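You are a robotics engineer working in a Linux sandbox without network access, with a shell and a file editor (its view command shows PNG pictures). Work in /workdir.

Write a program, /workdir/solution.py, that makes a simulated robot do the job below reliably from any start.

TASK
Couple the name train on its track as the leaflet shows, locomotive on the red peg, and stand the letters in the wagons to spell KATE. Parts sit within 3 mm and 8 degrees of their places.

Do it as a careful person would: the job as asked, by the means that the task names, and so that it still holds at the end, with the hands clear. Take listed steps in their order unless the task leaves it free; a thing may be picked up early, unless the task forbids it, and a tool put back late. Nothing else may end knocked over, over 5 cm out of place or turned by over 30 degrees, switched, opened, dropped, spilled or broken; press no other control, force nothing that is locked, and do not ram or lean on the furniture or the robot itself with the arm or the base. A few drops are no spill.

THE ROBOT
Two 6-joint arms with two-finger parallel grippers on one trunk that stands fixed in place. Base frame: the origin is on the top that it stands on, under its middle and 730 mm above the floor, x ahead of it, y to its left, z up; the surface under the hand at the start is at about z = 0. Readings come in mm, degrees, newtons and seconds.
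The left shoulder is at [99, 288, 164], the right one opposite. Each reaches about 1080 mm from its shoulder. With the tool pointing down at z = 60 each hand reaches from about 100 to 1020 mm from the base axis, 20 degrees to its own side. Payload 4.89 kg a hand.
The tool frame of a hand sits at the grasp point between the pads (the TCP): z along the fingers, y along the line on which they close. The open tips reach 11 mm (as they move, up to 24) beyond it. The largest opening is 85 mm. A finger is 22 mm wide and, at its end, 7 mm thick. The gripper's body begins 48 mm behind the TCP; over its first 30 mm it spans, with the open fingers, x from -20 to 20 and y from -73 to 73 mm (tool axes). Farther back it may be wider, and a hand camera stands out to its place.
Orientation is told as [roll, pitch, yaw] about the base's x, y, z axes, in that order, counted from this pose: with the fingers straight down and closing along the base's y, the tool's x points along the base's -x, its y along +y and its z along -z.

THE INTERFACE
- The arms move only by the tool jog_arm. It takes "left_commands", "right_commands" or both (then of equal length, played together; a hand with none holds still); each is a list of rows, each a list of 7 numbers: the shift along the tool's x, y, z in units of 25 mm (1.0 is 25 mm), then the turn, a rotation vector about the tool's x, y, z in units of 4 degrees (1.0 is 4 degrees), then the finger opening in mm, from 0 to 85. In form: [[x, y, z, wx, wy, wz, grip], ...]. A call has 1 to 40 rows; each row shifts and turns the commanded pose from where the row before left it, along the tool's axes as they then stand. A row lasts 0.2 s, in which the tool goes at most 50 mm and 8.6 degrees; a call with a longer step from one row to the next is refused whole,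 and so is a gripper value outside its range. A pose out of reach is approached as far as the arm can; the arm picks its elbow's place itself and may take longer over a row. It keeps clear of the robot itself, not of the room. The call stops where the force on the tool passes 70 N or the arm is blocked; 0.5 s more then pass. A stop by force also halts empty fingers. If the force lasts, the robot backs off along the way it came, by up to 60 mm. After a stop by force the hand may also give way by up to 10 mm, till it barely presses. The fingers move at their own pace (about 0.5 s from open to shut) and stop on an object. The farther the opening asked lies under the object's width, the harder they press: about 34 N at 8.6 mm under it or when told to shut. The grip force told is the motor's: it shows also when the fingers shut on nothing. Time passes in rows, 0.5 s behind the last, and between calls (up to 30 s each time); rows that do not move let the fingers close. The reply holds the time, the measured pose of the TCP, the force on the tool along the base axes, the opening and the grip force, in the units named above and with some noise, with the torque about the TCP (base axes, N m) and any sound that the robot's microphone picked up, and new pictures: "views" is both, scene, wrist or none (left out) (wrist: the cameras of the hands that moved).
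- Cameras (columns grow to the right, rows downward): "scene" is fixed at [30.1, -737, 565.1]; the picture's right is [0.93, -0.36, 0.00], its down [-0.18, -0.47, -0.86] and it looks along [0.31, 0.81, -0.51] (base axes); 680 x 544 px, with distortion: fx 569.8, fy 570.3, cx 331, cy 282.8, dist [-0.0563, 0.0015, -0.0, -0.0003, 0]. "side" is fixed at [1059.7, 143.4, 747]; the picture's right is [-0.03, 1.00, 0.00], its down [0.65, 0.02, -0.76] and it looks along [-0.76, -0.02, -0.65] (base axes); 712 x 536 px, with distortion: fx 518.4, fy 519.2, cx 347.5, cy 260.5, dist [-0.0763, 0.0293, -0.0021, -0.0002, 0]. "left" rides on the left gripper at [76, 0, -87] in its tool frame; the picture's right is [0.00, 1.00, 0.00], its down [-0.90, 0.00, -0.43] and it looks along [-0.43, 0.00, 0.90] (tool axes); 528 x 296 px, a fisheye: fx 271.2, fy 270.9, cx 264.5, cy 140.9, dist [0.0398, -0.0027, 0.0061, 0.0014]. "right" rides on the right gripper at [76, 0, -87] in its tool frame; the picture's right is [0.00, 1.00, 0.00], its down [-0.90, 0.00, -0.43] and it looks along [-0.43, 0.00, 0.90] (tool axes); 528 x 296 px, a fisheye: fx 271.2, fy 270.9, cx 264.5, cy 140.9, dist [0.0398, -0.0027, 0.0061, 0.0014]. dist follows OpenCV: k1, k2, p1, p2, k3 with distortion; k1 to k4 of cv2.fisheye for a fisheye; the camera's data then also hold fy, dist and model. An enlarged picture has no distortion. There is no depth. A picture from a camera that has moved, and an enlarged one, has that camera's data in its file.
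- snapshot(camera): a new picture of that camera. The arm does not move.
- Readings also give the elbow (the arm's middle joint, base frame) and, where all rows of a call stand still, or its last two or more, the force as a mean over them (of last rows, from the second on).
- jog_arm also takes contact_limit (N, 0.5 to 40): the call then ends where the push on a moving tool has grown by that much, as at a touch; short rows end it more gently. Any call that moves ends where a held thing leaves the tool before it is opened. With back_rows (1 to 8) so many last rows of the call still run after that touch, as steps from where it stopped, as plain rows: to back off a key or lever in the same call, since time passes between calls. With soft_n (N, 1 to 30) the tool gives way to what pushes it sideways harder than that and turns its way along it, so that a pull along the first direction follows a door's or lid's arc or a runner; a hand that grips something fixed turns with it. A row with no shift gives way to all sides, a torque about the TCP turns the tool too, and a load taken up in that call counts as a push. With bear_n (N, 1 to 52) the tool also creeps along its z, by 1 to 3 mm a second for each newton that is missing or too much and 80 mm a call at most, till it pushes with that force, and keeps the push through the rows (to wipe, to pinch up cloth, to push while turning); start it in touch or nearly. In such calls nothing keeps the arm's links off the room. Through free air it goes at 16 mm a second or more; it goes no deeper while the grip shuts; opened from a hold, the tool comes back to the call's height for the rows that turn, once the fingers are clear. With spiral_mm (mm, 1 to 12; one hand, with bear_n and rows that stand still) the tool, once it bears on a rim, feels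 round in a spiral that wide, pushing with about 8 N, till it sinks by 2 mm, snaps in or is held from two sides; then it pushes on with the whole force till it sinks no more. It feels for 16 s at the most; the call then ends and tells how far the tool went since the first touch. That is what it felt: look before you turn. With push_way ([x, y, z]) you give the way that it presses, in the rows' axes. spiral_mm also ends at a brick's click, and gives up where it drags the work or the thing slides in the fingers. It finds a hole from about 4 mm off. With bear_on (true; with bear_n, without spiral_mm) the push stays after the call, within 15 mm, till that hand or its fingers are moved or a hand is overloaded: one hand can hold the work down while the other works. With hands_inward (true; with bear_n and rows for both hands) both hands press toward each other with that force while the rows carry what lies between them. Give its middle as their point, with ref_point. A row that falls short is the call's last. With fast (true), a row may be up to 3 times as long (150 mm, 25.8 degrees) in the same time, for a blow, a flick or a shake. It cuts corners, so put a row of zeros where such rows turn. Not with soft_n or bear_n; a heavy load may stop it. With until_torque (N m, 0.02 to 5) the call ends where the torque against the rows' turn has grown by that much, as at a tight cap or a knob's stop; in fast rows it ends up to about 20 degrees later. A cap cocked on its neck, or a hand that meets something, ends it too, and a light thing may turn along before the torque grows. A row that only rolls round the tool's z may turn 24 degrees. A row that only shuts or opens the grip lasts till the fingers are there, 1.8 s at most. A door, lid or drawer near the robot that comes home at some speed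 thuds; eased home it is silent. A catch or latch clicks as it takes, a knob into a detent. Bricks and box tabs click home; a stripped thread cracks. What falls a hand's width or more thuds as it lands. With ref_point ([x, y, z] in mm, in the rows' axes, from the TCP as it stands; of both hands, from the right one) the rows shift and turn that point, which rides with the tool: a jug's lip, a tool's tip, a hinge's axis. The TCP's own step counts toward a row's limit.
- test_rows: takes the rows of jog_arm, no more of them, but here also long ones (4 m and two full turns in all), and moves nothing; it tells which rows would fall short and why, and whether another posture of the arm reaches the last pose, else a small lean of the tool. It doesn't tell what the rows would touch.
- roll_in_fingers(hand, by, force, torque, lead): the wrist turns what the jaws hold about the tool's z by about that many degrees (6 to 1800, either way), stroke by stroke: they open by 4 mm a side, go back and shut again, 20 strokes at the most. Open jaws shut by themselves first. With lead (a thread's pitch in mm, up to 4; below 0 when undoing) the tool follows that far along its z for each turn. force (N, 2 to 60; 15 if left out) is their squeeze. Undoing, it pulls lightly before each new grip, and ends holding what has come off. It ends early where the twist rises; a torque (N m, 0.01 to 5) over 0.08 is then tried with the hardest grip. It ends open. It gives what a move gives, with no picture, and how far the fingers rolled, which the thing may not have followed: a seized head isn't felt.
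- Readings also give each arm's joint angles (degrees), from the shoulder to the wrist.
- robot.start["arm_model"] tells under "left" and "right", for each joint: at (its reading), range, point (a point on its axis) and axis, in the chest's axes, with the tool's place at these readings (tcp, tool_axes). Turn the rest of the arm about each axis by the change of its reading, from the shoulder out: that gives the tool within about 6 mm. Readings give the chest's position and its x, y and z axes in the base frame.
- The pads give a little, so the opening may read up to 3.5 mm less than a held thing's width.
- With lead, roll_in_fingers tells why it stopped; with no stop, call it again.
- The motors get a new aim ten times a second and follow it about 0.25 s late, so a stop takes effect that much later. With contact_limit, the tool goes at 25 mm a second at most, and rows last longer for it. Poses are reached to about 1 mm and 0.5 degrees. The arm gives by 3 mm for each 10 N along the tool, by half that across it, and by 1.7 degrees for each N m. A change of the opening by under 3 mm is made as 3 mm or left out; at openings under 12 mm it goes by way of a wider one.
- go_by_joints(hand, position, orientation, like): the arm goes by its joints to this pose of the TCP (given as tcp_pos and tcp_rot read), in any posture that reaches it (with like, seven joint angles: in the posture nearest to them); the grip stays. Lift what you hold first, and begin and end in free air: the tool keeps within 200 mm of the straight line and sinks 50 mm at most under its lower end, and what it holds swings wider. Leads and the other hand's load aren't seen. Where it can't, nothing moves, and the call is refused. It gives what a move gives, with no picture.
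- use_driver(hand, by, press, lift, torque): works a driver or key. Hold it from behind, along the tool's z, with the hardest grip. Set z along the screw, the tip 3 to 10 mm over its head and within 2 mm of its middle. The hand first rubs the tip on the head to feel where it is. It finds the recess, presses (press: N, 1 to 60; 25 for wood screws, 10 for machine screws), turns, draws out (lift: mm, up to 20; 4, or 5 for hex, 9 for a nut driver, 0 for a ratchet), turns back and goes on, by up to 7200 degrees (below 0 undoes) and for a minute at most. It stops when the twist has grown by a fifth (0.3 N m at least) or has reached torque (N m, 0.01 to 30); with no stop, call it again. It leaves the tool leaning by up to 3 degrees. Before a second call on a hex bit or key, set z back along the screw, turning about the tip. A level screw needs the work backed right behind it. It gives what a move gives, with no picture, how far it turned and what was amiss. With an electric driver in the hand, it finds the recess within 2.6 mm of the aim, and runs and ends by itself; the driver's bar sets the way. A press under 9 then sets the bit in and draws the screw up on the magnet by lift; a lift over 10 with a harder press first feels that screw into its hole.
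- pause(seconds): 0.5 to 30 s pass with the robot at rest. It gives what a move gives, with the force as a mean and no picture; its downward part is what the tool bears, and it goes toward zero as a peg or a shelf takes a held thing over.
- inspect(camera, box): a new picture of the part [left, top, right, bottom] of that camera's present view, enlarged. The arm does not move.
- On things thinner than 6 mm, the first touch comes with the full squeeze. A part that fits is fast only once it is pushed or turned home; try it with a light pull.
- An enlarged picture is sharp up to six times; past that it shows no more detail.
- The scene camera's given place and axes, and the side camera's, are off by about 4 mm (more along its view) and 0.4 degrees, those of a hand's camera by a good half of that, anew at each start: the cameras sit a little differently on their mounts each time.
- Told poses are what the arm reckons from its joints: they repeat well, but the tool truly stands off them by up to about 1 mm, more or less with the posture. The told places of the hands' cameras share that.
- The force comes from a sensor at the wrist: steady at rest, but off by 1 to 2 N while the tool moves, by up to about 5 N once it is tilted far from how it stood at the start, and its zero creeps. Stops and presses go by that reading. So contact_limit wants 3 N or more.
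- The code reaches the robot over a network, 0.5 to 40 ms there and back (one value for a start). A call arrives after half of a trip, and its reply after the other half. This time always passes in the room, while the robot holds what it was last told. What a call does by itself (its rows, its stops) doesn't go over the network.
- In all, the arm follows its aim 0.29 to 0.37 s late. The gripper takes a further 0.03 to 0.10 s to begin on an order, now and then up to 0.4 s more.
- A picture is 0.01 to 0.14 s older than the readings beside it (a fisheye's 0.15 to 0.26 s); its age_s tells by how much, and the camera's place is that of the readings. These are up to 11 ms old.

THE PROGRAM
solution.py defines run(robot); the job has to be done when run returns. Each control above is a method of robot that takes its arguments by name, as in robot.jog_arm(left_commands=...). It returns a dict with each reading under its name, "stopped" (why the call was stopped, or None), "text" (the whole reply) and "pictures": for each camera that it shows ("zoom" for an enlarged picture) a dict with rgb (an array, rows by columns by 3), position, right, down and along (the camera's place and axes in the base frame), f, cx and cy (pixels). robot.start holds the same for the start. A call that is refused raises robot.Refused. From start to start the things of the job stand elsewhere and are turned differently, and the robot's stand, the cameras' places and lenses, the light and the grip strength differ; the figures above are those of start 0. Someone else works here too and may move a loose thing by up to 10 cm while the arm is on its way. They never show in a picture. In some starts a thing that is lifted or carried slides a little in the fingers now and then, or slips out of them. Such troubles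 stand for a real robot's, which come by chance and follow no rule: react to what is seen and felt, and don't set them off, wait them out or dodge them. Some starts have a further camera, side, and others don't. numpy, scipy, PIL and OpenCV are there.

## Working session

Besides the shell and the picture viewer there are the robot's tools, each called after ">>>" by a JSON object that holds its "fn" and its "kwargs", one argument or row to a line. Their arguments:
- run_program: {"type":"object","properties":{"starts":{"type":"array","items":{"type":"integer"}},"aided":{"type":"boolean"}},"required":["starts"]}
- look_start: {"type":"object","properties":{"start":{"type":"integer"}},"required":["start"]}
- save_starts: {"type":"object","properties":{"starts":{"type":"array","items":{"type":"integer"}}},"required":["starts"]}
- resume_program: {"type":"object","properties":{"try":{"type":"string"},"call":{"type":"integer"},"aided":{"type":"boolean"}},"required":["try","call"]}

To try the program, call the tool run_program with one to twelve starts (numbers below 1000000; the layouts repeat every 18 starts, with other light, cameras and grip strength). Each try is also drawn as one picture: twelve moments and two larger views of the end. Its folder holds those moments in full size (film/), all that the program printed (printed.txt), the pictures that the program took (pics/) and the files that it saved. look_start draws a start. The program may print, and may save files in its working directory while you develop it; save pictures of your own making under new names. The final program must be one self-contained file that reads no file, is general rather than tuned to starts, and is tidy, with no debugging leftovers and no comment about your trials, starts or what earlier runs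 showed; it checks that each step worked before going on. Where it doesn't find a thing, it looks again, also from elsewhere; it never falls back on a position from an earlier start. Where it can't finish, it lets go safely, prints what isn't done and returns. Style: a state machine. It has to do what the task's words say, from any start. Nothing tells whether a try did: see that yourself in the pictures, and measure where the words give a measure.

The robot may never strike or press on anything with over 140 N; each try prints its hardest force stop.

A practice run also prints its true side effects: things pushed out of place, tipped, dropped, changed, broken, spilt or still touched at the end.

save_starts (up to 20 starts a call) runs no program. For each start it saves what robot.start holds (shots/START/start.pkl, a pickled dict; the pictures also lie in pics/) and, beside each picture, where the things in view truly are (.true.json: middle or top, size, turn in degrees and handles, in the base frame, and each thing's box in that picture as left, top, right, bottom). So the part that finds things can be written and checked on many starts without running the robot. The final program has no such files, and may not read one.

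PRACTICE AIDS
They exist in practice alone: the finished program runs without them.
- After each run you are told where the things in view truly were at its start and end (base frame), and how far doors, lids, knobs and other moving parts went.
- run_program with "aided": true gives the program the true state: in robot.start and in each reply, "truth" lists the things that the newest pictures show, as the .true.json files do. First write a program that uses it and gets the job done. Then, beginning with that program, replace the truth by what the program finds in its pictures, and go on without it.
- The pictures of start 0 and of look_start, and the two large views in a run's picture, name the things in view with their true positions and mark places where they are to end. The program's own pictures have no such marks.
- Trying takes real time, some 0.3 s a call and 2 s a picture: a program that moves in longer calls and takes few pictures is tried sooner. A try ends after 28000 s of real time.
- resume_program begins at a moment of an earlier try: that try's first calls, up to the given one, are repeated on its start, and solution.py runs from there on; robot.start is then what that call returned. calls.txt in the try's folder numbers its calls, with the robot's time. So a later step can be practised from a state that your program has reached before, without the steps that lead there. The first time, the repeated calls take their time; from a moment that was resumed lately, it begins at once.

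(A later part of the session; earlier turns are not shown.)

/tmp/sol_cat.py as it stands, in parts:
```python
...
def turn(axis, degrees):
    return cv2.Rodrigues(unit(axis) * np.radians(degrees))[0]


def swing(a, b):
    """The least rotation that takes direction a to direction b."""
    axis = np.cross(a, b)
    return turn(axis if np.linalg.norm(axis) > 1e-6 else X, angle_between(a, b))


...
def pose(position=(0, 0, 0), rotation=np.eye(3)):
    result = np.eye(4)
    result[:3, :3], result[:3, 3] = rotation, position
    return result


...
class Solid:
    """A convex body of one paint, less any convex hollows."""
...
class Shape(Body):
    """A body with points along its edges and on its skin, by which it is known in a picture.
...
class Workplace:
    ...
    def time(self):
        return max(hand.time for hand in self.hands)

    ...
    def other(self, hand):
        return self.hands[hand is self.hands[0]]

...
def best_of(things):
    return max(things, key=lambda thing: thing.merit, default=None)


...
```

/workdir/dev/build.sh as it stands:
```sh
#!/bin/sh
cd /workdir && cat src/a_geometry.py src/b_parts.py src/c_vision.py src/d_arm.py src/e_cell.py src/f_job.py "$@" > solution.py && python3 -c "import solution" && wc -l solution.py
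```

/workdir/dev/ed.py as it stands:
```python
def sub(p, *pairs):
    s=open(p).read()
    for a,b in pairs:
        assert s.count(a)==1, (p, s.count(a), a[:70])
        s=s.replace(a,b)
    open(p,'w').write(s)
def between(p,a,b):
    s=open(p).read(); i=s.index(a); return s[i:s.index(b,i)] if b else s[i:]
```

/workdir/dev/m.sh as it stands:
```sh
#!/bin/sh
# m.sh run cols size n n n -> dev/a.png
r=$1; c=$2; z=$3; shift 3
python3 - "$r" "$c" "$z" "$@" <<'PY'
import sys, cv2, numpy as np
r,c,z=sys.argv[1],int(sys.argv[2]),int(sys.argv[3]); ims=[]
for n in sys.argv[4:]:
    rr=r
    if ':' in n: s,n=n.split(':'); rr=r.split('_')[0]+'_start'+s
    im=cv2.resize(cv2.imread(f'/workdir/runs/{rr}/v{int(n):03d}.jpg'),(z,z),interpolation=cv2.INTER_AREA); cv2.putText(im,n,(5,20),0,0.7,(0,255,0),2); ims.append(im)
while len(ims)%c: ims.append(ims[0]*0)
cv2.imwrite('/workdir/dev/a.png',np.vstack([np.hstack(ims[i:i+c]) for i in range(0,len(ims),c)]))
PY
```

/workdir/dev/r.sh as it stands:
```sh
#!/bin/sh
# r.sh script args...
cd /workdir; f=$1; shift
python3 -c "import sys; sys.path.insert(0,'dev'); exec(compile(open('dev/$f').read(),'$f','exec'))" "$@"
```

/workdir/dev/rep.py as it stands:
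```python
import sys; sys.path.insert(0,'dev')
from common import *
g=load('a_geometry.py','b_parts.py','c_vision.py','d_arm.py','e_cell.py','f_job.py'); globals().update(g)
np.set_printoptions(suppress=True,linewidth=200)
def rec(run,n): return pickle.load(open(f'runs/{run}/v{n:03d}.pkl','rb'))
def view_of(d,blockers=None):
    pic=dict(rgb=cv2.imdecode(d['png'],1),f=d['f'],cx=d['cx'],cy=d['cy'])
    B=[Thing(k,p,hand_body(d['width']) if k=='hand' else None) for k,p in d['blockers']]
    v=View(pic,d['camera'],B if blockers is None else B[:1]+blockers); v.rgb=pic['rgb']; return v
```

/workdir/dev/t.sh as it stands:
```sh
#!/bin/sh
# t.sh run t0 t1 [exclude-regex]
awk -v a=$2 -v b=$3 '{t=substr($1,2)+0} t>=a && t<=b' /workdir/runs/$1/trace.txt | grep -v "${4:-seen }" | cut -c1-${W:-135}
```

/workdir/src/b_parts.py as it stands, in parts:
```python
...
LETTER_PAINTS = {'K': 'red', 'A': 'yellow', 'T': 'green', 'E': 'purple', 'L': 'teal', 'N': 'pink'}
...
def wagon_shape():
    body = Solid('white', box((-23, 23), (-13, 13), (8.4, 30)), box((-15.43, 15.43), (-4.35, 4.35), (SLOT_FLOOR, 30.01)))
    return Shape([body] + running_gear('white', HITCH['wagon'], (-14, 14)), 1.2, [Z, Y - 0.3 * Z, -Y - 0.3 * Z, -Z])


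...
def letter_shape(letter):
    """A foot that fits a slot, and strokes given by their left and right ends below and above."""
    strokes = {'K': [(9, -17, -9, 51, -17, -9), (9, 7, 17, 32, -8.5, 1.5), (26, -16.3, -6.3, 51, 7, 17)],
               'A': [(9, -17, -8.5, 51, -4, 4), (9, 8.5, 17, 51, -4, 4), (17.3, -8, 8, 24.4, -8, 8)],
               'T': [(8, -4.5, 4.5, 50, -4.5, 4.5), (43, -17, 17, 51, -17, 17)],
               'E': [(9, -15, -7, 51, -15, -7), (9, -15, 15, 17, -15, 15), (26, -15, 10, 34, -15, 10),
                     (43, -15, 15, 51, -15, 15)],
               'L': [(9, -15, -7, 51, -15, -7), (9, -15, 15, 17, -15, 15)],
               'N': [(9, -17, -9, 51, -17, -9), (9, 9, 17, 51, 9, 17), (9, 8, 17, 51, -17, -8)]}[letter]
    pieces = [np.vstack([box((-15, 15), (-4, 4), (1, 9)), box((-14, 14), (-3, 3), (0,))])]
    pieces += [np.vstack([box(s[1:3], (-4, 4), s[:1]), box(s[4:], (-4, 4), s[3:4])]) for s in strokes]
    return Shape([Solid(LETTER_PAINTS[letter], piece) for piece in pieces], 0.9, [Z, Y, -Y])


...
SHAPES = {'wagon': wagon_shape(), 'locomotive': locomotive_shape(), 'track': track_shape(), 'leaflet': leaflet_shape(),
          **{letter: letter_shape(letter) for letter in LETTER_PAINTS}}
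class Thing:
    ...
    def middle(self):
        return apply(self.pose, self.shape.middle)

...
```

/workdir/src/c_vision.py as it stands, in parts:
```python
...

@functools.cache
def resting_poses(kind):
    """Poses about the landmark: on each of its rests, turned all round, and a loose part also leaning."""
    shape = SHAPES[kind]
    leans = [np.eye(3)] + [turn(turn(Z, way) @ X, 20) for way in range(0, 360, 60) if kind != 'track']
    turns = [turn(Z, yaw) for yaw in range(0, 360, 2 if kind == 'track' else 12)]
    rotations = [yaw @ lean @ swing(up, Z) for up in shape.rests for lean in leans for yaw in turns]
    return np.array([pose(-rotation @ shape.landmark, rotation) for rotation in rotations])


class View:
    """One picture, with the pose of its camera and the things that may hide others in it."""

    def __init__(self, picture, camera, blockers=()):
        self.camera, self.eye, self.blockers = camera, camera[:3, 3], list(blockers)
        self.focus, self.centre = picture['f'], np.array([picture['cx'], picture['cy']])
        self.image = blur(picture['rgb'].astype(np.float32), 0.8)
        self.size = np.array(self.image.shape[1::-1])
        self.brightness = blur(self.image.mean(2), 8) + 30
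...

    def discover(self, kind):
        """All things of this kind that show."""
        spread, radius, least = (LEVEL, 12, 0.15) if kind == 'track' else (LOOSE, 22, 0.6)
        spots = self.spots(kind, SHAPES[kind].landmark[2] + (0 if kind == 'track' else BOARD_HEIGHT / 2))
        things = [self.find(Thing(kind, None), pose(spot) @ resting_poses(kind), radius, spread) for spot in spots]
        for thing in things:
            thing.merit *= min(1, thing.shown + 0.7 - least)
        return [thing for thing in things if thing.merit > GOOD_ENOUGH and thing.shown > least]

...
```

```bash
cd /workdir; cat runs/011_start44/printed.txt; W=200 dev/t.sh 011_start44 110 330 'seen \|fit \|find \|view \|feel ' | head -90
```

```text
[141] practice let go of locomotive at [366.8, 117.4, 146.9]
[145] recover step 0: the arm was stopped on its way
[176] set_down step 0: the arm was stopped on its way
[213] practice let go of locomotive at [381.9, 118.4, 147.5]
[217] recover step 0: the arm was stopped on its way
[242] over step 0: no hand finds a way to take the part
[273] over step 0: no hand finds a way to take the part
[304] over step 0: no hand finds a way to take the part
[336] over step 0: no hand finds a way to take the part
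[369] over step 0: no hand finds a way to take the part
[406] over step 0: no hand finds a way to take the part
[447] over step 0: no hand finds a way to take the part
[490] over step 0: no hand finds a way to take the part
[531] over step 0: no hand finds a way to take the part
Not done: locomotive: no hand finds a way to take the part
Not done: wagon 1: an earlier step was not done
Not done: wagon 2: an earlier step was not done
Not done: wagon 3: an earlier step was not done
Not done: wagon 4: an earlier step was not done
Not done: letter K: an earlier step was not done
Not done: letter A: an earlier step was not done
Not done: letter T: an earlier step was not done
Not done: letter E: an earlier step was not done
end t=531 calls=392 views=40 real=1953 cpu=286 tries=[1, 12] placed=0 rss=152
[110]   travel left [392. 159. 147.] tilt 8 True
[115]   travel left [384. 157. 147.] tilt 8 True
[120]   travel left [391. 147. 147.] tilt 8 True
[120]   mount left 4 [ 1.83  1.24 -0.98 -0.06 -0.06 -0.09] [-0.5 -1.5  0.1] track [397.1  13.7  17.3] yaw -86.8 tilt 0.0
[120] CHOOSE step None call 65 
[120] EXAMINE step 0 call 65 locomotive [263.6  47.5  25.8] yaw -21.6 tilt 0.5
[124]   travel left [263. -16. 194.] tilt 20 True
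[124] MAKE_PLAN step 0 call 68 locomotive [265.   47.9  28.2] yaw -21.1 tilt 0.6
[124] PICK step 0 call 69 left w23.2 o45.2 cost 0.0 z [ 0.  0. -1.] x [-1.  0.  0.] stop None
[132]   travel left [260.  50. 101.] tilt 1 True
[139]   grip 0 -> 22.9 F [-0.8, -0.5, -0.1]
[141] PUT_IN_PLACE step 0 call 76 
[145]   STOPPED practice: let go
[145] RECOVER step 0 call 78 the arm was stopped on its way
[148] LOOK_ROUND step 0 call 80 
[150]   travel left [323. 189. 356.] tilt 6 True
[152]   grip 85 -> 85.0 F [0.2, -0.6, -0.8]
[152] INSPECT step 0 call 84 
[156]   travel left [383. 156. 146.] tilt 8 True
[156] CHOOSE step 0 call 87 
[156] EXAMINE step 0 call 87 locomotive [203.2  97.6  18.2] yaw -39.9 tilt 96.6
[159]   travel left [171. 152. 186.] tilt 20 True
[159] MAKE_PLAN step 0 call 90 locomotive [203.1  96.3  16.4] yaw -39.9 tilt 96.8
[159] PICK step 0 call 91 left w64.2 o85.0 cost 5.0 z [ 0.   -0.71 -0.71] x [ 0.    0.71 -0.71] stop [301. -31.  -0.]
[166]   travel left [165.  49.  60.] tilt 52 True
[174]   grip 0 -> 64.9 F [-1.6, 0.0, -0.2]
[176] SET_DOWN step 0 call 98 the arm was stopped on its way
[183]   travel left [308. -22.  82.] tilt 45 True
[189]   STOPPED stopped in row 18 (left hand): the force on the tool changed by as much as was asked; the commanded pose now lies on the row's line, as far along as t
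[190]   grip 74 -> 73.9 F [-1.1, -2.4, -2.1]
[193] CHOOSE step 0 call 105 
[193] EXAMINE step 0 call 105 locomotive [300.1 -30.9  29.7] yaw -39.9 tilt 0.3
[196]   travel left [363. -19. 198.] tilt 20 True
[197]   grip 85 -> 85.0 F [-1.4, -1.8, -1.6]
[197] MAKE_PLAN step 0 call 109 locomotive [299.8 -30.9  27.7] yaw -40.3 tilt 0.2
[197] PICK step 0 call 110 left w23.2 o45.2 cost 0.0 z [ 0.  0. -1.] x [-1.  0.  0.] stop None
[204]   travel left [295. -27. 100.] tilt 0 True
[211]   grip 0 -> 22.9 F [-1.0, -0.2, 0.5]
[213] PUT_IN_PLACE step 0 call 117 
[217]   STOPPED practice: let go
[217] RECOVER step 0 call 119 the arm was stopped on its way
[220] LOOK_ROUND step 0 call 121 
[223]   travel left [308. 159. 356.] tilt 6 True
[224]   grip 85 -> 85.0 F [-0.3, 0.0, -0.2]
[228]   travel left [256. 147. 356.] tilt 6 True
[228] INSPECT step 0 call 128 
[232]   travel left [384. 150. 146.] tilt 8 True
[232] CHOOSE step 0 call 131 
[232] EXAMINE step 0 call 131 locomotive [225.   16.4  17. ] yaw -87.6 tilt 96.8
[236]   travel left [161.  16. 185.] tilt 20 True
[236] MAKE_PLAN step 0 call 134 locomotive [225.9  16.6  16.4] yaw -87.7 tilt 96.1
[236]   unreachable left [ 281. -120.   45.] left hand would fall short: row 12, 13, 14, 15, 16, 17, 18, 19, 20, 21, 22, 23, 24, 25 (row 12: the arm would 
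[242]   travel left [125. 150. 650.] tilt 0 True
[242]   unreachable right [ 281. -120.   45.] right hand would fall short: row 14, 15, 16, 17, 18, 19, 20, 21, 22, 23, 24 (row 14: the arm would meet the ro
[242]   unreachable left [ 278. -112.   45.] left hand would fall short: row 13, 14, 15, 16, 17, 18, 19, 20, 21, 22 (row 13: the arm would meet the robot's
[242]   unreachable left [ 280. -110.   43.] left hand would fall short: row 12, 13, 14, 15, 16 (row 12: the arm would meet the robot's body; short by 5.0 
[242]   unreachable left [ 280. -130.   43.] left hand would fall short: row 12, 13, 14, 15, 16 (row 12: the arm would meet the robot's body; short by 5.0 
[242]   unreachable right [ 280. -130.   43.] right hand would fall short: row 12, 13, 14, 15, 16 (row 12: the arm would meet the robot's body; short by 4.0
[242]   unreachable left [ 270. -109.   45.] left hand would fall short: row 14, 15, 16, 17, 18, 19, 20, 21, 22, 23 (row 14: the arm would meet the robot's
[242]   unreachable right [ 270. -109.   45.] right hand would fall short: row 11, 12, 13, 14, 15, 16, 17, 18, 19 (row 11: the arm would meet the robot's bo
[242]   unreachable right [ 262. -112.   45.] right hand would fall short: row 12, 13, 14, 15, 16, 17, 18, 19, 20, 21 (row 12: the arm would meet the robot'
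[242]   unreachable left [ 260. -110.   43.] left hand would fall short: row 10, 11, 12, 13, 14 (row 10: the arm would meet the robot's body; short by 5.0 
[242]   unreachable left [ 262. -128.   45.] left hand would fall short: row 12, 13, 14, 15, 16, 17, 18, 19, 20, 21, 22, 23, 24, 25, 26, 27, 28, 29, 30, 31
[242]   unreachable right [ 255. -120.   43.] right hand would fall short: row 11, 12, 13, 14 (row 11: the arm would meet the robot's body; short by 4.0 mm 
[242]   unreachable left [ 259. -120.   45.] left hand would fall short: row 12, 13, 14, 15, 16, 17, 18, 19, 20, 21, 22, 23, 24, 25, 26, 27, 28, 29, 30 (ro
[242]   unreachable right [225. -90.  43.] right hand would fall short: row 13, 14, 15, 16, 17 (row 13: the arm would meet the robot's body; short by 12.
[242]   unreachable left [221. -90.  45.] left hand would fall short: row 14, 15, 16, 17, 18, 19, 20, 21, 22, 23 (row 14: the arm would meet the robot's
[242]   unreachable left [220. -80.  43.] left hand would fall short: row 12, 13, 14, 15, 16 (row 12: the arm would meet the robot's body; short by 4.0 
[242]   unreachable right [220. -80.  43.] right hand would fall short: row 12, 13, 14, 15, 16 (row 12: the arm would meet the robot's body; short by 4.0
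[242]   unreachable right [218. -98.  45.] right hand would fall short: row 14, 15, 16, 17, 18, 19, 20, 21, 22, 23 (row 14: the arm would meet the robot'
[242]   unreachable left [ 220. -100.   43.] left hand would fall short: row 12, 13, 14, 15, 16 (row 12: the arm would meet the robot's body; short by 4.0 
[242]   unreachable right [210. -79.  45.] right hand would fall short: row 11, 12, 13, 14, 15, 16, 17, 18, 19 (row 11: the arm would meet the robot's bo
[242]   unreachable left [210. -75.  43.] left hand would fall short: row 12, 13, 14, 15, 16 (row 12: the arm would meet the robot's body; short by 4.0 
[242]   unreachable right [202. -82.  45.] right hand would fall short: row 12, 13, 14, 15, 16, 17, 18, 19, 20, 21, 22, 23, 24, 25, 26, 27, 28, 29, 30, 3
[242]   unreachable right [200. -80.  43.] right hand would fall short: row 12, 13, 14, 15, 16 (row 12: the arm would meet the robot's body; short by 4.0
[242]   unreachable right [195. -90.  43.] right hand would fall short: row 11, 12, 13, 14 (row 11: the arm would meet the robot's body; short by 11.0 mm
[242]   OVER no hand finds a way to take the part
[242] CHOOSE step 0 call 160 
[242] EXAMINE step 0 call 160 locomotive [225.9  16.6  16.4] yaw -87.7 tilt 96.1
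[267]   travel left [193.  71. 184.] tilt 20 True
[267] MAKE_PLAN step 0 call 163 locomotive [225.6  15.5  16.4] yaw -87.8 tilt 96.7
[267]   unreachable left [ 281. -120.   45.] left hand would fall short: row 14, 15, 16, 17, 18, 19, 20, 21, 22, 23, 24 (row 14: the arm would meet the rob
[273]   travel left [125. 150. 650.] tilt 0 True
[273]   unreachable right [ 281. -120.   45.] right hand would fall short: row 14, 15, 16, 17, 18, 19, 20, 21, 22, 23, 24 (row 14: the arm would meet the ro
[273]   unreachable left [ 278. -112.   45.] left hand would fall short: row 13, 14, 15, 16, 17, 18, 19, 20, 21, 22, 23 (row 13: the arm would meet the rob
[273]   unreachable left [ 280. -110.   43.] left hand would fall short: row 12, 13, 14, 15, 16 (row 12: the arm would meet the robot's body; short by 4.0 
[273]   unreachable left [ 280. -130.   43.] left hand would fall short: row 12, 13, 14, 15, 16 (row 12: the arm would meet the robot's body; short by 4.0 
[273]   unreachable right [ 280. -130.   43.] right hand would fall short: row 13, 14, 15, 16 (row 13: the arm would meet the robot's body; short by 17.0 mm
[273]   unreachable left [ 270. -109.   45.] left hand would fall short: row 14, 15, 16, 17, 18, 19, 20, 21, 22, 23, 24 (row 14: the arm would meet the rob
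[273]   unreachable right [ 270. -109.   45.] right hand would fall short: row 11, 12, 13, 14, 15, 16, 17, 18, 19, 20 (row 11: the arm would meet the robot'
```

```bash
cd /workdir; cat runs/011_start37/printed.txt | head -12; grep -n "practice\|EXAMINE" runs/011_start37/trace.txt | tail -16 | head -8;  cat runs/011_start39/printed.txt | head -12; grep -n "practice\|EXAMINE" runs/011_start39/trace.txt | tail -16 | head -8; ls runs/011_start37 | tr '\n' ' ' | cut -c1-300
```

```text
[148] practice let go of locomotive at [399.8, 60.2, 96.9]
[153] recover step 0: the arm was stopped on its way
[188] set_down step 0: the arm was stopped on its way
[484] practice let go of A at [383.5, -365.5, 147.4]
[487] recover step 6: the arm was stopped on its way
[505] over step 6: the part is no longer where it was
[505] search step 6: the part is no longer where it was
[528] over step 6: the part is no longer where it was
[542] over step 6: the part is no longer where it was
[557] over step 6: the part is no longer where it was
[562] over step 6: the part is no longer where it was
[562] search step 6: the part is no longer where it was
221:[243] EXAMINE step 1 call 132 wagon [251.7  58.6  14.1] yaw -48.7 tilt 0.1
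281:[279] EXAMINE step 2 call 156 wagon [275.6 254.7  25. ] yaw 41.0 tilt 0.3
344:[320] EXAMINE step 3 call 180 wagon [470.4 368.6  23.8] yaw 97.1 tilt 1.7
404:[364] EXAMINE step 4 call 204 wagon [253.4 362.1  26. ] yaw 148.1 tilt 0.3
465:[421] EXAMINE step 5 call 232 K [ 376.2 -359.4   30.4] yaw -89.9 tilt 0.5
525:[462] EXAMINE step 6 call 254 A [ 304.5 -467.6   30.3] yaw -90.3 tilt 0.3
546:[487]   STOPPED practice: let go
572:[499] EXAMINE step 6 call 277 A [ 337.6 -346.4   29.8] yaw -76.8 tilt 24.0
[143] practice let go of locomotive at [333.9, -102.2, 153.3]
[150] recover step 0: the arm was stopped on its way
[187] set_down step 0: the arm was stopped on its way
[224] practice let go of locomotive at [241.2, -103.7, 147.7]
[227] recover step 0: the arm was stopped on its way
[264] set_down step 0: the arm was stopped on its way
[481] practice let go of wagon at [365.2, 122.4, 146.1]
[490] recover step 4: the arm was stopped on its way
[579] practice let go of K at [311.9, -301.0, 147.4]
[582] recover step 5: the arm was stopped on its way
[616] search step 5: the arm was stopped on its way
[633] over step 5: the part is no longer where it was
155:[204] EXAMINE step 0 call 107 locomotive [209.9 -89.7  28.3] yaw 55.5 tilt 0.1
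172:[227]   STOPPED practice: let go
186:[239] EXAMINE step 0 call 130 locomotive [ 113.6 -121.7   17.3] yaw 96.7 tilt 96.9
216:[282] EXAMINE step 0 call 151 locomotive [ 209.5 -120.7   28.3] yaw 96.8 tilt 0.2
271:[320] EXAMINE step 1 call 175 wagon [153.3  87.9  15. ] yaw -26.1 tilt 0.2
335:[364] EXAMINE step 2 call 201 wagon [153.3 172.3  14.8] yaw 90.9 tilt 1.0
397:[400] EXAMINE step 3 call 225 wagon [172.1 281.   20. ] yaw -1.8 tilt 25.9
458:[448] EXAMINE step 4 call 251 wagon [257.6 356.2  26.6] yaw -98.9 tilt 1.2
calls.txt film film.png pics printed.txt solution.py trace.txt v001.jpg v001.pkl v002.jpg v002.pkl v003.jpg v003.pkl v004.jpg v004.pkl v005.jpg v005.pkl v006.jpg v006.pkl v007.jpg v007.pkl v008.jpg v008.pkl v009.jpg v009.pkl v010.jpg v010.pkl v011.jpg v011.pkl v012.jpg v012.pkl v013.jpg v013.pkl v01
```

```bash
cd /workdir; W=120 dev/t.sh 011_start37 484 560 'fit \|feel ' | grep "view\|EXAM\|A \|SEARCH" | head -30; echo; W=120 dev/t.sh 011_start39 579 680 'fit \|feel ' | grep "view\|EXAM\|K \|SEARCH" | head -40
```

```text
[494]   view 70
[499]   view 71
[499]     seen A [ 337.6 -346.4   29.8] yaw -76.8 tilt 24.0 s0.38 sh1.00
[499] EXAMINE step 6 call 277 A [ 337.6 -346.4   29.8] yaw -76.8 tilt 24.0
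[505]   view 72
[505]     find A s0.12 sh1.00 d [-14.81  -5.51   3.44  -4.84  10.37   6.9 ]
[505]     seen A [ 337.8 -343.    26.4] yaw -59.2 tilt 20.8 s0.34 sh1.00
[505] SEARCH step 6 call 280 the part is no longer where it was
[511]   view 73
[516]   view 74
[522]   view 75
[522]     seen A [ 335.2 -338.4   32.4] yaw 124.8 tilt 21.6 s0.39 sh1.00
[522] EXAMINE step 6 call 289 A [ 335.2 -338.4   32.4] yaw 124.8 tilt 21.6
[528]   view 76
[528]     find A s0.30 sh1.00 d [-1.28  0.49  1.08  6.91 -6.77 -1.56]
[528] EXAMINE step 6 call 292 A [ 339.8 -340.6   31.7] yaw 123.3 tilt 27.9
[534]   view 77
[534]     find A s0.20 sh1.00 d [ 0.4  -0.89 -0.88  2.08 -0.    2.  ]
[534]     seen A [ 337.9 -340.8   27.6] yaw 42.8 tilt 113.1 s0.52 sh1.00
[534] MAKE_PLAN step 6 call 295 A [ 337.9 -340.8   27.6] yaw -137.2 tilt 113.1
[542]   view 78
[542]     find A s0.07 sh1.00 d [ 6.19  2.19  0.26  1.1  -5.77  1.38]
[542] EXAMINE step 6 call 299 A [ 337.9 -340.8   27.6] yaw -137.2 tilt 113.1
[548]   view 79
[548]     find A s0.03 sh1.00 d [-1.07  5.77  0.32  5.19  4.08 -3.07]
[548]     seen A [ 337.6 -343.5   29.6] yaw -61.0 tilt 17.4 s0.62 sh1.00
[548] MAKE_PLAN step 6 call 303 A [ 337.6 -343.5   29.6] yaw -61.0 tilt 17.4
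[557]   view 80
[557]     find A s0.38 sh1.00 d [10.51  0.07  0.99 -0.19  0.09  1.31]
[557] EXAMINE step 6 call 307 A [ 337.6 -343.5   29.6] yaw -61.0 tilt 17.4

[590]   view 79
[596]   view 80
[602]   view 81
[609]   view 82
[609]     seen K [ 314.5 -385.5   34. ] yaw 101.7 tilt 18.9 s0.34 sh1.00
[616]   view 83
[616] SEARCH step 5 call 347 the arm was stopped on its way
[621]   view 84
[626]   view 85
[626]     seen K [ 311.3 -375.3   36.1] yaw -82.7 tilt 4.9 s0.53 sh1.00
[626] EXAMINE step 5 call 353 K [ 311.3 -375.3   36.1] yaw -82.7 tilt 4.9
[633]   view 86
[633]     find K s0.08 sh1.00 d [-5.53  7.81 -1.46 -2.38 -1.86 -4.15]
[633] SEARCH step 5 call 356 the part is no longer where it was
[638]   view 87
[643]   view 88
[648]   view 89
[648]     seen K [ 307.7 -375.    31.6] yaw -88.1 tilt 22.7 s0.40 sh1.00
[648] EXAMINE step 5 call 365 K [ 307.7 -375.    31.6] yaw -88.1 tilt 22.7
[654]   view 90
[654]     find K s0.09 sh1.00 d [5.85 3.25 2.83 3.28 2.73 3.33]
[654]     seen K [ 308.7 -384.3   26.6] yaw 13.3 tilt 82.2 s0.33 sh1.00
[654] SEARCH step 5 call 368 the part is no longer where it was
[659]   view 91
[665]   view 92
[672]   view 93
[672]     seen K [ 309.2 -381.8   32.4] yaw 99.0 tilt 23.7 s0.56 sh1.00
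[672] EXAMINE step 5 call 377 K [ 309.2 -381.8   32.4] yaw 99.0 tilt 23.7
```

```bash
cd /workdir; dev/m.sh 011_start37 3 520 72 76 79 39:86 39:90 39:94
```

```text
(no output)
```

View /workdir/dev/a.png

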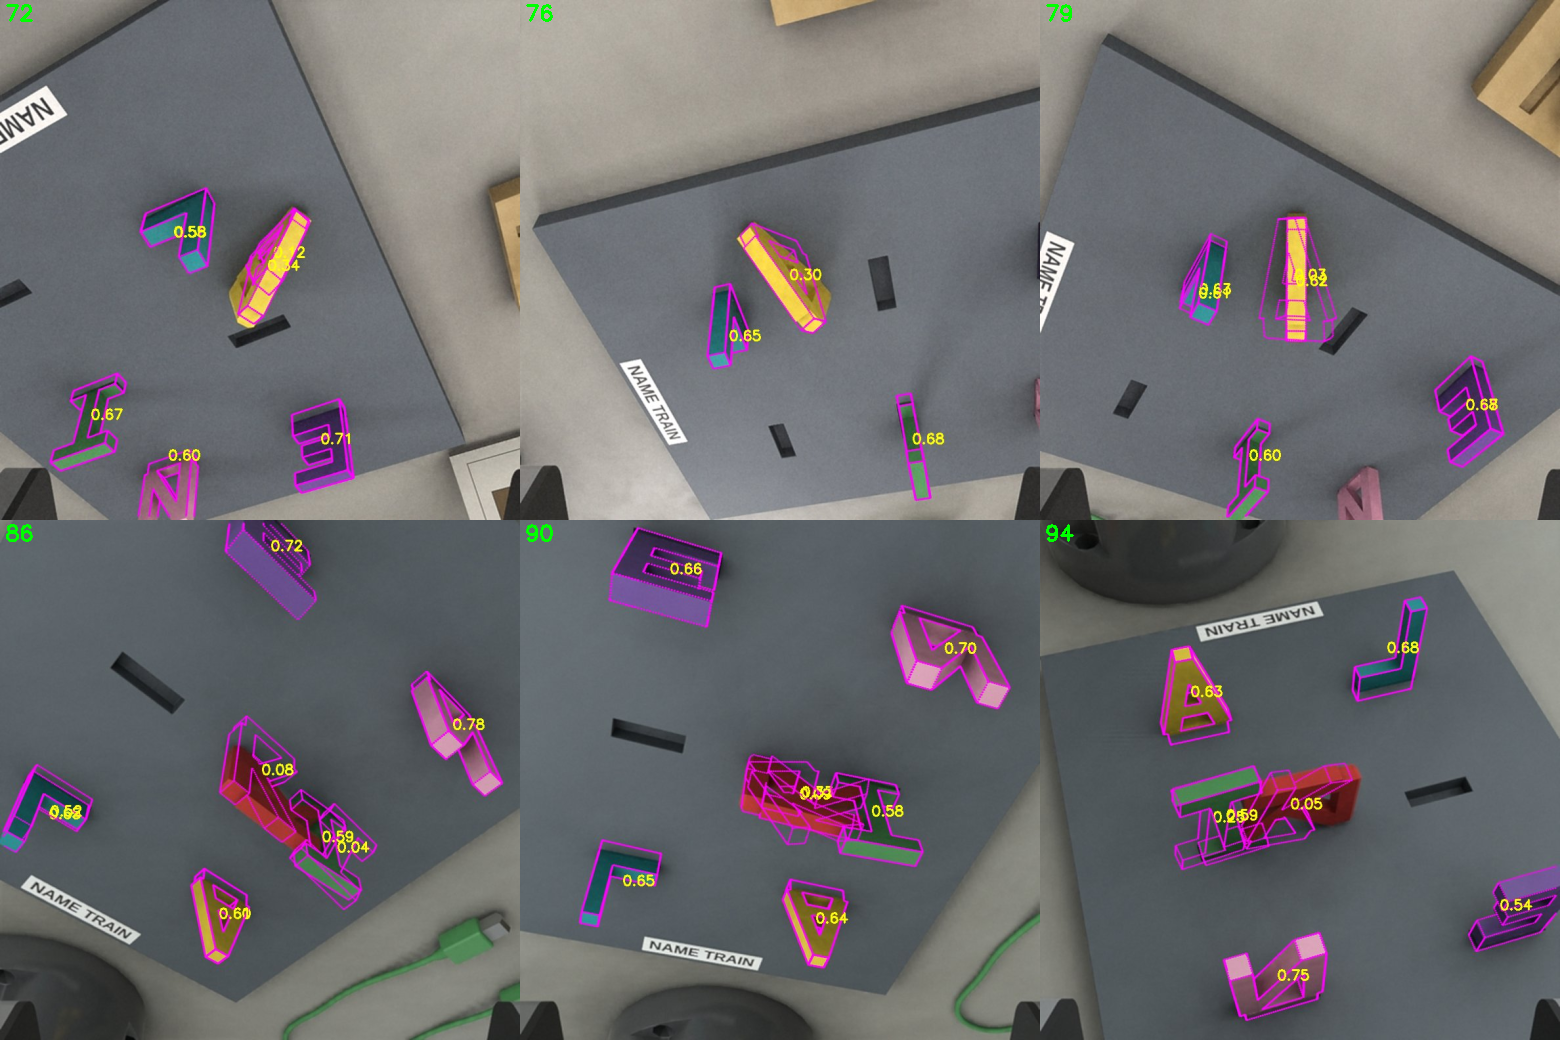

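View /workdir/start0/pics/000_side.png

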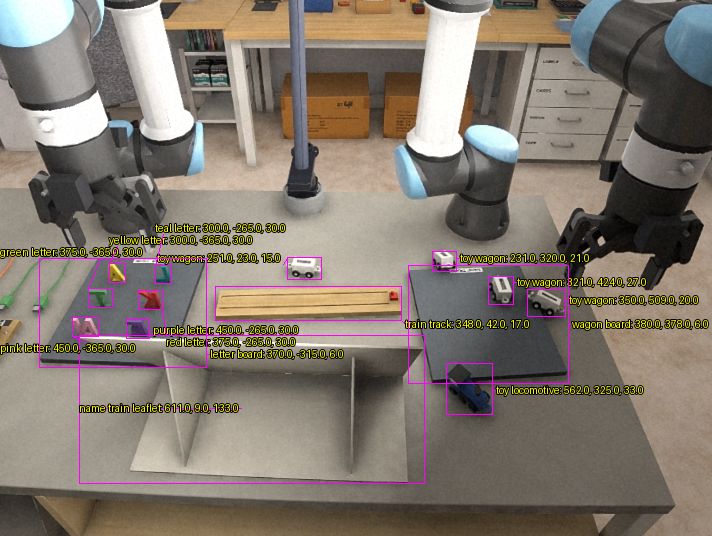

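```bash
cd /workdir; cat dev/t_reach.py | head -40; cat dev/v_survey.py
```

```text
import pickle, re, time
def tool_of(r, side):
    return pose(r[side + '_tcp_pos'], Rotation.from_euler('xyz', r[side + '_tcp_rot'], degrees=True).as_matrix() @ DOWN)
def rows_of(a, path, grip):
    rows = []
    for b in path:
        t = to_twist(inverse(a) @ b); rows.append([float(x) for x in (*(t[:3] / 25), *(t[3:] / 4), grip)]); a = b
    return rows
def run(robot):
    K = {s: Linkage(robot.start, s) for s in ('left', 'right')}
    print(vars(K['left']), vars(K['right']))
    cur = {s: tool_of(robot.start, s) for s in K}
    def go(s, goal, straight=False):
        path = [goal] if straight else K[s].route(cur[s], goal)
        fine = []; a = cur[s]
        for b in path: fine += line(a, b, 45); a = b
        rows = rows_of(cur[s], fine, 50)
        for i in range(0, len(rows), 40): r = robot.jog_arm(**{s + '_commands': rows[i:i + 40]})
        cur[s] = tool_of(r, s); print(s, gap(cur[s], goal), r['stopped'], r[s + '_joint angles'], np.degrees(K[s].coordinates(cur[s])[-1]), r[s + '_elbow'], K[s].posture(cur[s]).forearm[2].round())
    for s in K: go(s, shifted(cur[s], 100 * Z), True)
    home = {s: pose((400, 420 * K[s].sign, 330), DOWN) for s in K}
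    aside = {s: pose((125, 150 * K[s].sign, 650), turn(Z, -50 * K[s].sign) @ DOWN) for s in K}
    for s in K: go(s, home[s])
    rng = np.random.default_rng(1); out = []
    t0 = time.time()
    for s, o in (('left', 'right'), ('right', 'left')):
        for mode in ('own', 'other'):
            if mode == 'other':
                go(o, aside[o]); robot.snapshot(camera='side')
            n = 0
            while n < 110:
                foot = K[s if mode == 'own' else o].foot
                ang = rng.uniform(-100, 40) * np.sign(foot[1]); d = rng.uniform(150, 330) if mode == 'own' else rng.uniform(100, 220)
                p = np.r_[foot[:2] + d * np.array([np.cos(np.radians(ang)), np.sin(np.radians(ang))]), rng.uniform(40, 80)]
                az = rng.uniform(0, 6.28)
                R = turn([np.cos(az), np.sin(az), 0], rng.uniform(0, 30) * (rng.random() < .7)) @ turn(Z, rng.uniform(-180, 180)) @ DOWN
                goal = pose(p, R)
                if K[s].posture(goal) is None: continue
import sys; sys.path.insert(0,'dev')
from common import *
g=load('a_geometry.py','b_parts.py','c_vision.py','d_arm.py'); globals().update(g)
sys.modules['sol'].GOOD_ENOUGH=0.25
ims=[]; kinds=sys.argv[1].split(',')
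def main():
  for s in map(int,sys.argv[2:]):
    d=pickle.load(open(f'runs/006_start{s}/out.pkl','rb')); T=truth(s)
    t=[t for t in T if t['name']=='name train leaflet'][0]
    R=turn(Z,t['yaw']); lf=Thing('leaflet',pose(np.array(t['centre'])-R@SHAPES['leaflet'].middle,R))
    t0=time.time(); out=[]; seen=set(); false=[]
    for vi,v in enumerate(d['views'][1:],1):
        view=View(v['pic'],cam_of(v['pic']),[lf,Thing('hand',v['tool'],hand_body(85))]); th=[]; tx=[]
        for kind in kinds:
            for f in view.discover(kind):
                c=[t for t in T if t['name']==NAMES[kind]]
                if not c: continue
                t=min(c,key=lambda t:np.linalg.norm(t['centre']-f.middle))
                e=f.middle-t['centre']; R=f.pose[:3,:3]
                dy=(np.degrees(np.arctan2(R[1,0],R[0,0]))-t['yaw']+180)%360-180; dt=f.tilt-t['tilt']
                if kind in 'AT': dy=(dy+90)%180-90
                ok=np.linalg.norm(e)<14 and abs(dy)<8 and abs(dt)<8
                if ok: out.append(f'{kind[0]}{f.merit*100:.0f}'); seen.add(tuple(t['centre']))
                elif np.linalg.norm(e)<30: false.append(f'~{vi}{kind[0]}{f.merit:.2f}/{f.shown:.1f}({dy:.0f},{dt:.0f})')
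                else: false.append(f'!{vi}{kind[0]}{f.merit:.2f}/{f.shown:.1f}')
                th.append(f); tx.append(f'{f.merit:.2f}')
    print(s,f'{time.time()-t0:.0f}s',*out); print('   BAD',*false,'MISSED',[(t['name'],t['centre']) for t in T if t['name'] in [NAMES[k] for k in kinds] and tuple(t['centre']) not in seen])
main()
```

```bash
cd /workdir; cp -r src /tmp/src_before_011; python3 - <<'E'
import sys; sys.path.insert(0,'dev')
from ed import *
sub('src/b_parts.py',
("[Z, Y - 0.3 * Z, -Y - 0.3 * Z, -Z])","[Z, Y - 0.42 * Z, -Y - 0.42 * Z, -Z])"),
("""    return Shape([Solid(LETTER_PAINTS[letter], piece) for piece in pieces], 0.9, [Z, Y, -Y])""",
"""    taper = 0.31 * Z * (letter == 'A')
    return Shape([Solid(LETTER_PAINTS[letter], piece) for piece in pieces], 0.9, [Z, Y, -Y, X - taper, -X - taper, -Z])"""))
sub('src/c_vision.py',
(between('src/c_vision.py','@functools.cache\ndef resting_poses','class View'),
'''@functools.cache
def resting_poses(kind, any_way_up):
    """Poses about the landmark, turned all round: on each of its rests, and a loose part also leaning."""
    shape = SHAPES[kind]
    leans = [np.eye(3)] + [turn(turn(Z, way) @ X, 20) for way in range(0, 360, 60) if kind != 'track']
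    attitudes = [lean @ swing(up, Z) for up in shape.rests for lean in leans]
    for way, tilt in itertools.product(range(0, 360, 5), range(0, 180, 5)) if any_way_up else ():
        attitude = turn(Y, tilt) @ turn(Z, way)
        if max(attitude[2] @ other[2] for other in attitudes) < np.cos(np.radians(16)):
            attitudes.append(attitude)
    turns = [turn(Z, yaw) for yaw in range(0, 360, 2 if kind == 'track' else 12)]
    return np.array([pose(-yaw @ attitude @ shape.landmark, yaw @ attitude) for attitude in attitudes for yaw in turns])


'''),
("def discover(self, kind):","def discover(self, kind, any_way_up=False):"),
("resting_poses(kind), radius","resting_poses(kind, any_way_up), radius"))
E
cat > dev/x.py <<'E'
from rep import *
for k in ('A','wagon','locomotive'): t0=time.time(); print(k,len(resting_poses(k,False)),len(resting_poses(k,True)),round(time.time()-t0,1))
for run,kind,ns in (('011_start37','A',(71,72,75,76,77,78,79,80)),('011_start39','K',(82,85,86,89,90,93,94))):
    for n in ns:
        v=view_of(rec(run,n)); out=[]
        for a in (False,True):
            t0=time.time(); f=best_of(v.discover(kind,a)); out.append(f'{time.time()-t0:.1f}s '+(f'{f.merit:.2f} {f.middle.round()} up {f.pose[2,:3].round(2)}' if f else '-'))
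        print(run[-2:],n,*out,sep=' | ')
E
dev/r.sh x.py
```

```text
A 1260 3540 0.3
wagon 840 3600 0.3
locomotive 840 3570 0.5
37 | 71 | 0.8s 0.72 [ 337. -344.   27.] up [ 0.95  0.   -0.3 ] | 0.8s 0.72 [ 337. -344.   27.] up [ 0.95  0.   -0.3 ]
37 | 72 | 0.4s 0.72 [ 337. -342.   24.] up [-0.95  0.   -0.31] | 0.8s 0.72 [ 337. -342.   24.] up [-0.95  0.   -0.31]
37 | 75 | 0.2s 0.78 [ 336. -341.   26.] up [ 0.95  0.01 -0.3 ] | 0.5s 0.78 [ 336. -341.   26.] up [ 0.95  0.01 -0.3 ]
37 | 76 | 0.2s 0.77 [ 337. -342.   24.] up [ 0.95  0.   -0.3 ] | 0.5s 0.77 [ 337. -342.   24.] up [ 0.95  0.   -0.3 ]
37 | 77 | 0.2s 0.71 [ 337. -342.   24.] up [ 0.96  0.   -0.28] | 0.5s 0.71 [ 337. -342.   24.] up [ 0.96  0.   -0.28]
37 | 78 | 0.2s 0.71 [ 337. -342.   24.] up [ 0.96 -0.   -0.29] | 0.5s 0.71 [ 337. -342.   24.] up [ 0.96 -0.   -0.29]
37 | 79 | 0.2s 0.74 [ 335. -339.   27.] up [ 0.98  0.01 -0.22] | 0.5s 0.74 [ 335. -339.   27.] up [ 0.98  0.01 -0.22]
37 | 80 | 0.3s 0.58 [ 345. -355.   22.] up [0.01 0.   1.  ] | 0.5s 0.48 [ 348. -361.   27.] up [ 0.91 -0.    0.41]
39 | 82 | 0.5s 0.37 [ 316. -388.   29.] up [-0.95 -0.2  -0.22] | 0.8s 0.37 [ 316. -388.   29.] up [-0.95 -0.2  -0.22]
39 | 85 | 0.4s 0.64 [ 312. -378.   36.] up [ 0.   -0.08 -1.  ] | 1.0s 0.67 [ 312. -380.   33.] up [-0.85  0.08  0.51]
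39 | 86 | 0.2s 0.67 [ 312. -383.   31.] up [-1.   -0.    0.06] | 0.4s 0.67 [ 312. -383.   31.] up [-1.   -0.    0.06]
39 | 89 | 0.2s 0.45 [ 308. -377.   33.] up [-0.35  0.16 -0.92] | 0.5s 0.45 [ 308. -377.   33.] up [-0.35  0.16 -0.92]
39 | 90 | 0.2s 0.68 [ 311. -383.   30.] up [-1.   -0.    0.07] | 0.5s 0.68 [ 311. -383.   30.] up [-1.   -0.    0.07]
39 | 93 | 0.2s 0.56 [ 309. -382.   32.] up [-0.38  0.13  0.92] | 0.6s 0.56 [ 309. -382.   32.] up [-0.38  0.13  0.92]
39 | 94 | 0.2s 0.67 [ 311. -383.   30.] up [-1.    0.    0.07] | 0.5s 0.67 [ 311. -383.   30.] up [-1.    0.    0.07]
```

```bash
cd /workdir; ls runs | grep 006 | tr '\n' ' '; sed -i 's/view.discover(kind)/view.discover(kind,ANY)/; s/^ims=\[\]/import os; ANY=bool(int(os.environ["ANY"])); ims=[]/' dev/v_survey.py; (ANY=0 dev/r.sh v_survey.py wagon,locomotive,K,A,T,E 3 5 7 9 14 > /tmp/s0.txt 2>&1 &  ANY=1 dev/r.sh v_survey.py wagon,locomotive,K,A,T,E 3 5 7 9 14 > /tmp/s1.txt 2>&1; wait); cat /tmp/s0.txt; echo; cat /tmp/s1.txt
```

```text
006_start0 006_start12 006_start13 006_start14 006_start3 006_start4 006_start5 006_start7 006_start9 3 13s w66 w65 w64 w70 w64 w55 w67 w56 l74 l63 T90 K67 A62
   BAD !7T0.29/0.9 ~7E0.28/0.7(2,19) ~8E0.85/1.0(179,1) ~10T0.67/1.0(-1,15) MISSED [('purple letter', [378.0, -308.0, 30.0])]
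5 8s w66 w68 w55 l76 w63 w69 w69 K69 T69 E67 E67 A82 T76
   BAD MISSED []
7 9s l60 w57 w71 w68 w68 w70 w65 l57 K68 T66 E66 E68 w63 A74 T76
   BAD MISSED []
9 8s w65 w69 w64 l59 w67 w67 w65 w66 K79 T90 K65 K50 A68 T72
   BAD !10T0.27/0.9 MISSED [('purple letter', [400.0, -365.0, 30.0])]
14 11s w68 w66 w68 w62 l63 T65 K76 A64 A79
   BAD !5w0.27/1.0 !6w0.26/1.0 !7T0.25/1.0 ~8E0.29/1.0(-178,18) MISSED [('toy wagon', [312.0, 332.0, 27.0]), ('purple letter', [450.0, -265.0, 30.0])]

3 35s w66 w65 w64 w70 w64 w55 w67 w56 l74 l63 T90 K67 A62
   BAD !7T0.29/0.9 ~7E0.28/0.7(2,19) ~8E0.85/1.0(179,1) ~10T0.67/1.0(-1,15) MISSED [('purple letter', [378.0, -308.0, 30.0])]
5 18s w66 w68 w55 l76 w63 w69 w69 K69 T69 E67 E67 A82 T76
   BAD MISSED []
7 18s l60 w57 w71 w68 w68 w70 w65 l57 K68 T66 E66 E68 w63 A74 T76
   BAD MISSED []
9 18s w65 w69 w64 l59 w67 w67 w65 w66 K79 T90 K65 K50 A67 T72
   BAD !10T0.27/0.9 MISSED [('purple letter', [400.0, -365.0, 30.0])]
14 23s w68 w66 w68 w62 l63 T65 K76 A64 A79
   BAD !4w0.26/1.0 !5w0.26/0.6 !6w0.26/1.0 !7w0.25/1.0 !7T0.25/1.0 ~8E0.29/1.0(-178,18) MISSED [('toy wagon', [312.0, 332.0, 27.0]), ('purple letter', [450.0, -265.0, 30.0])]
```

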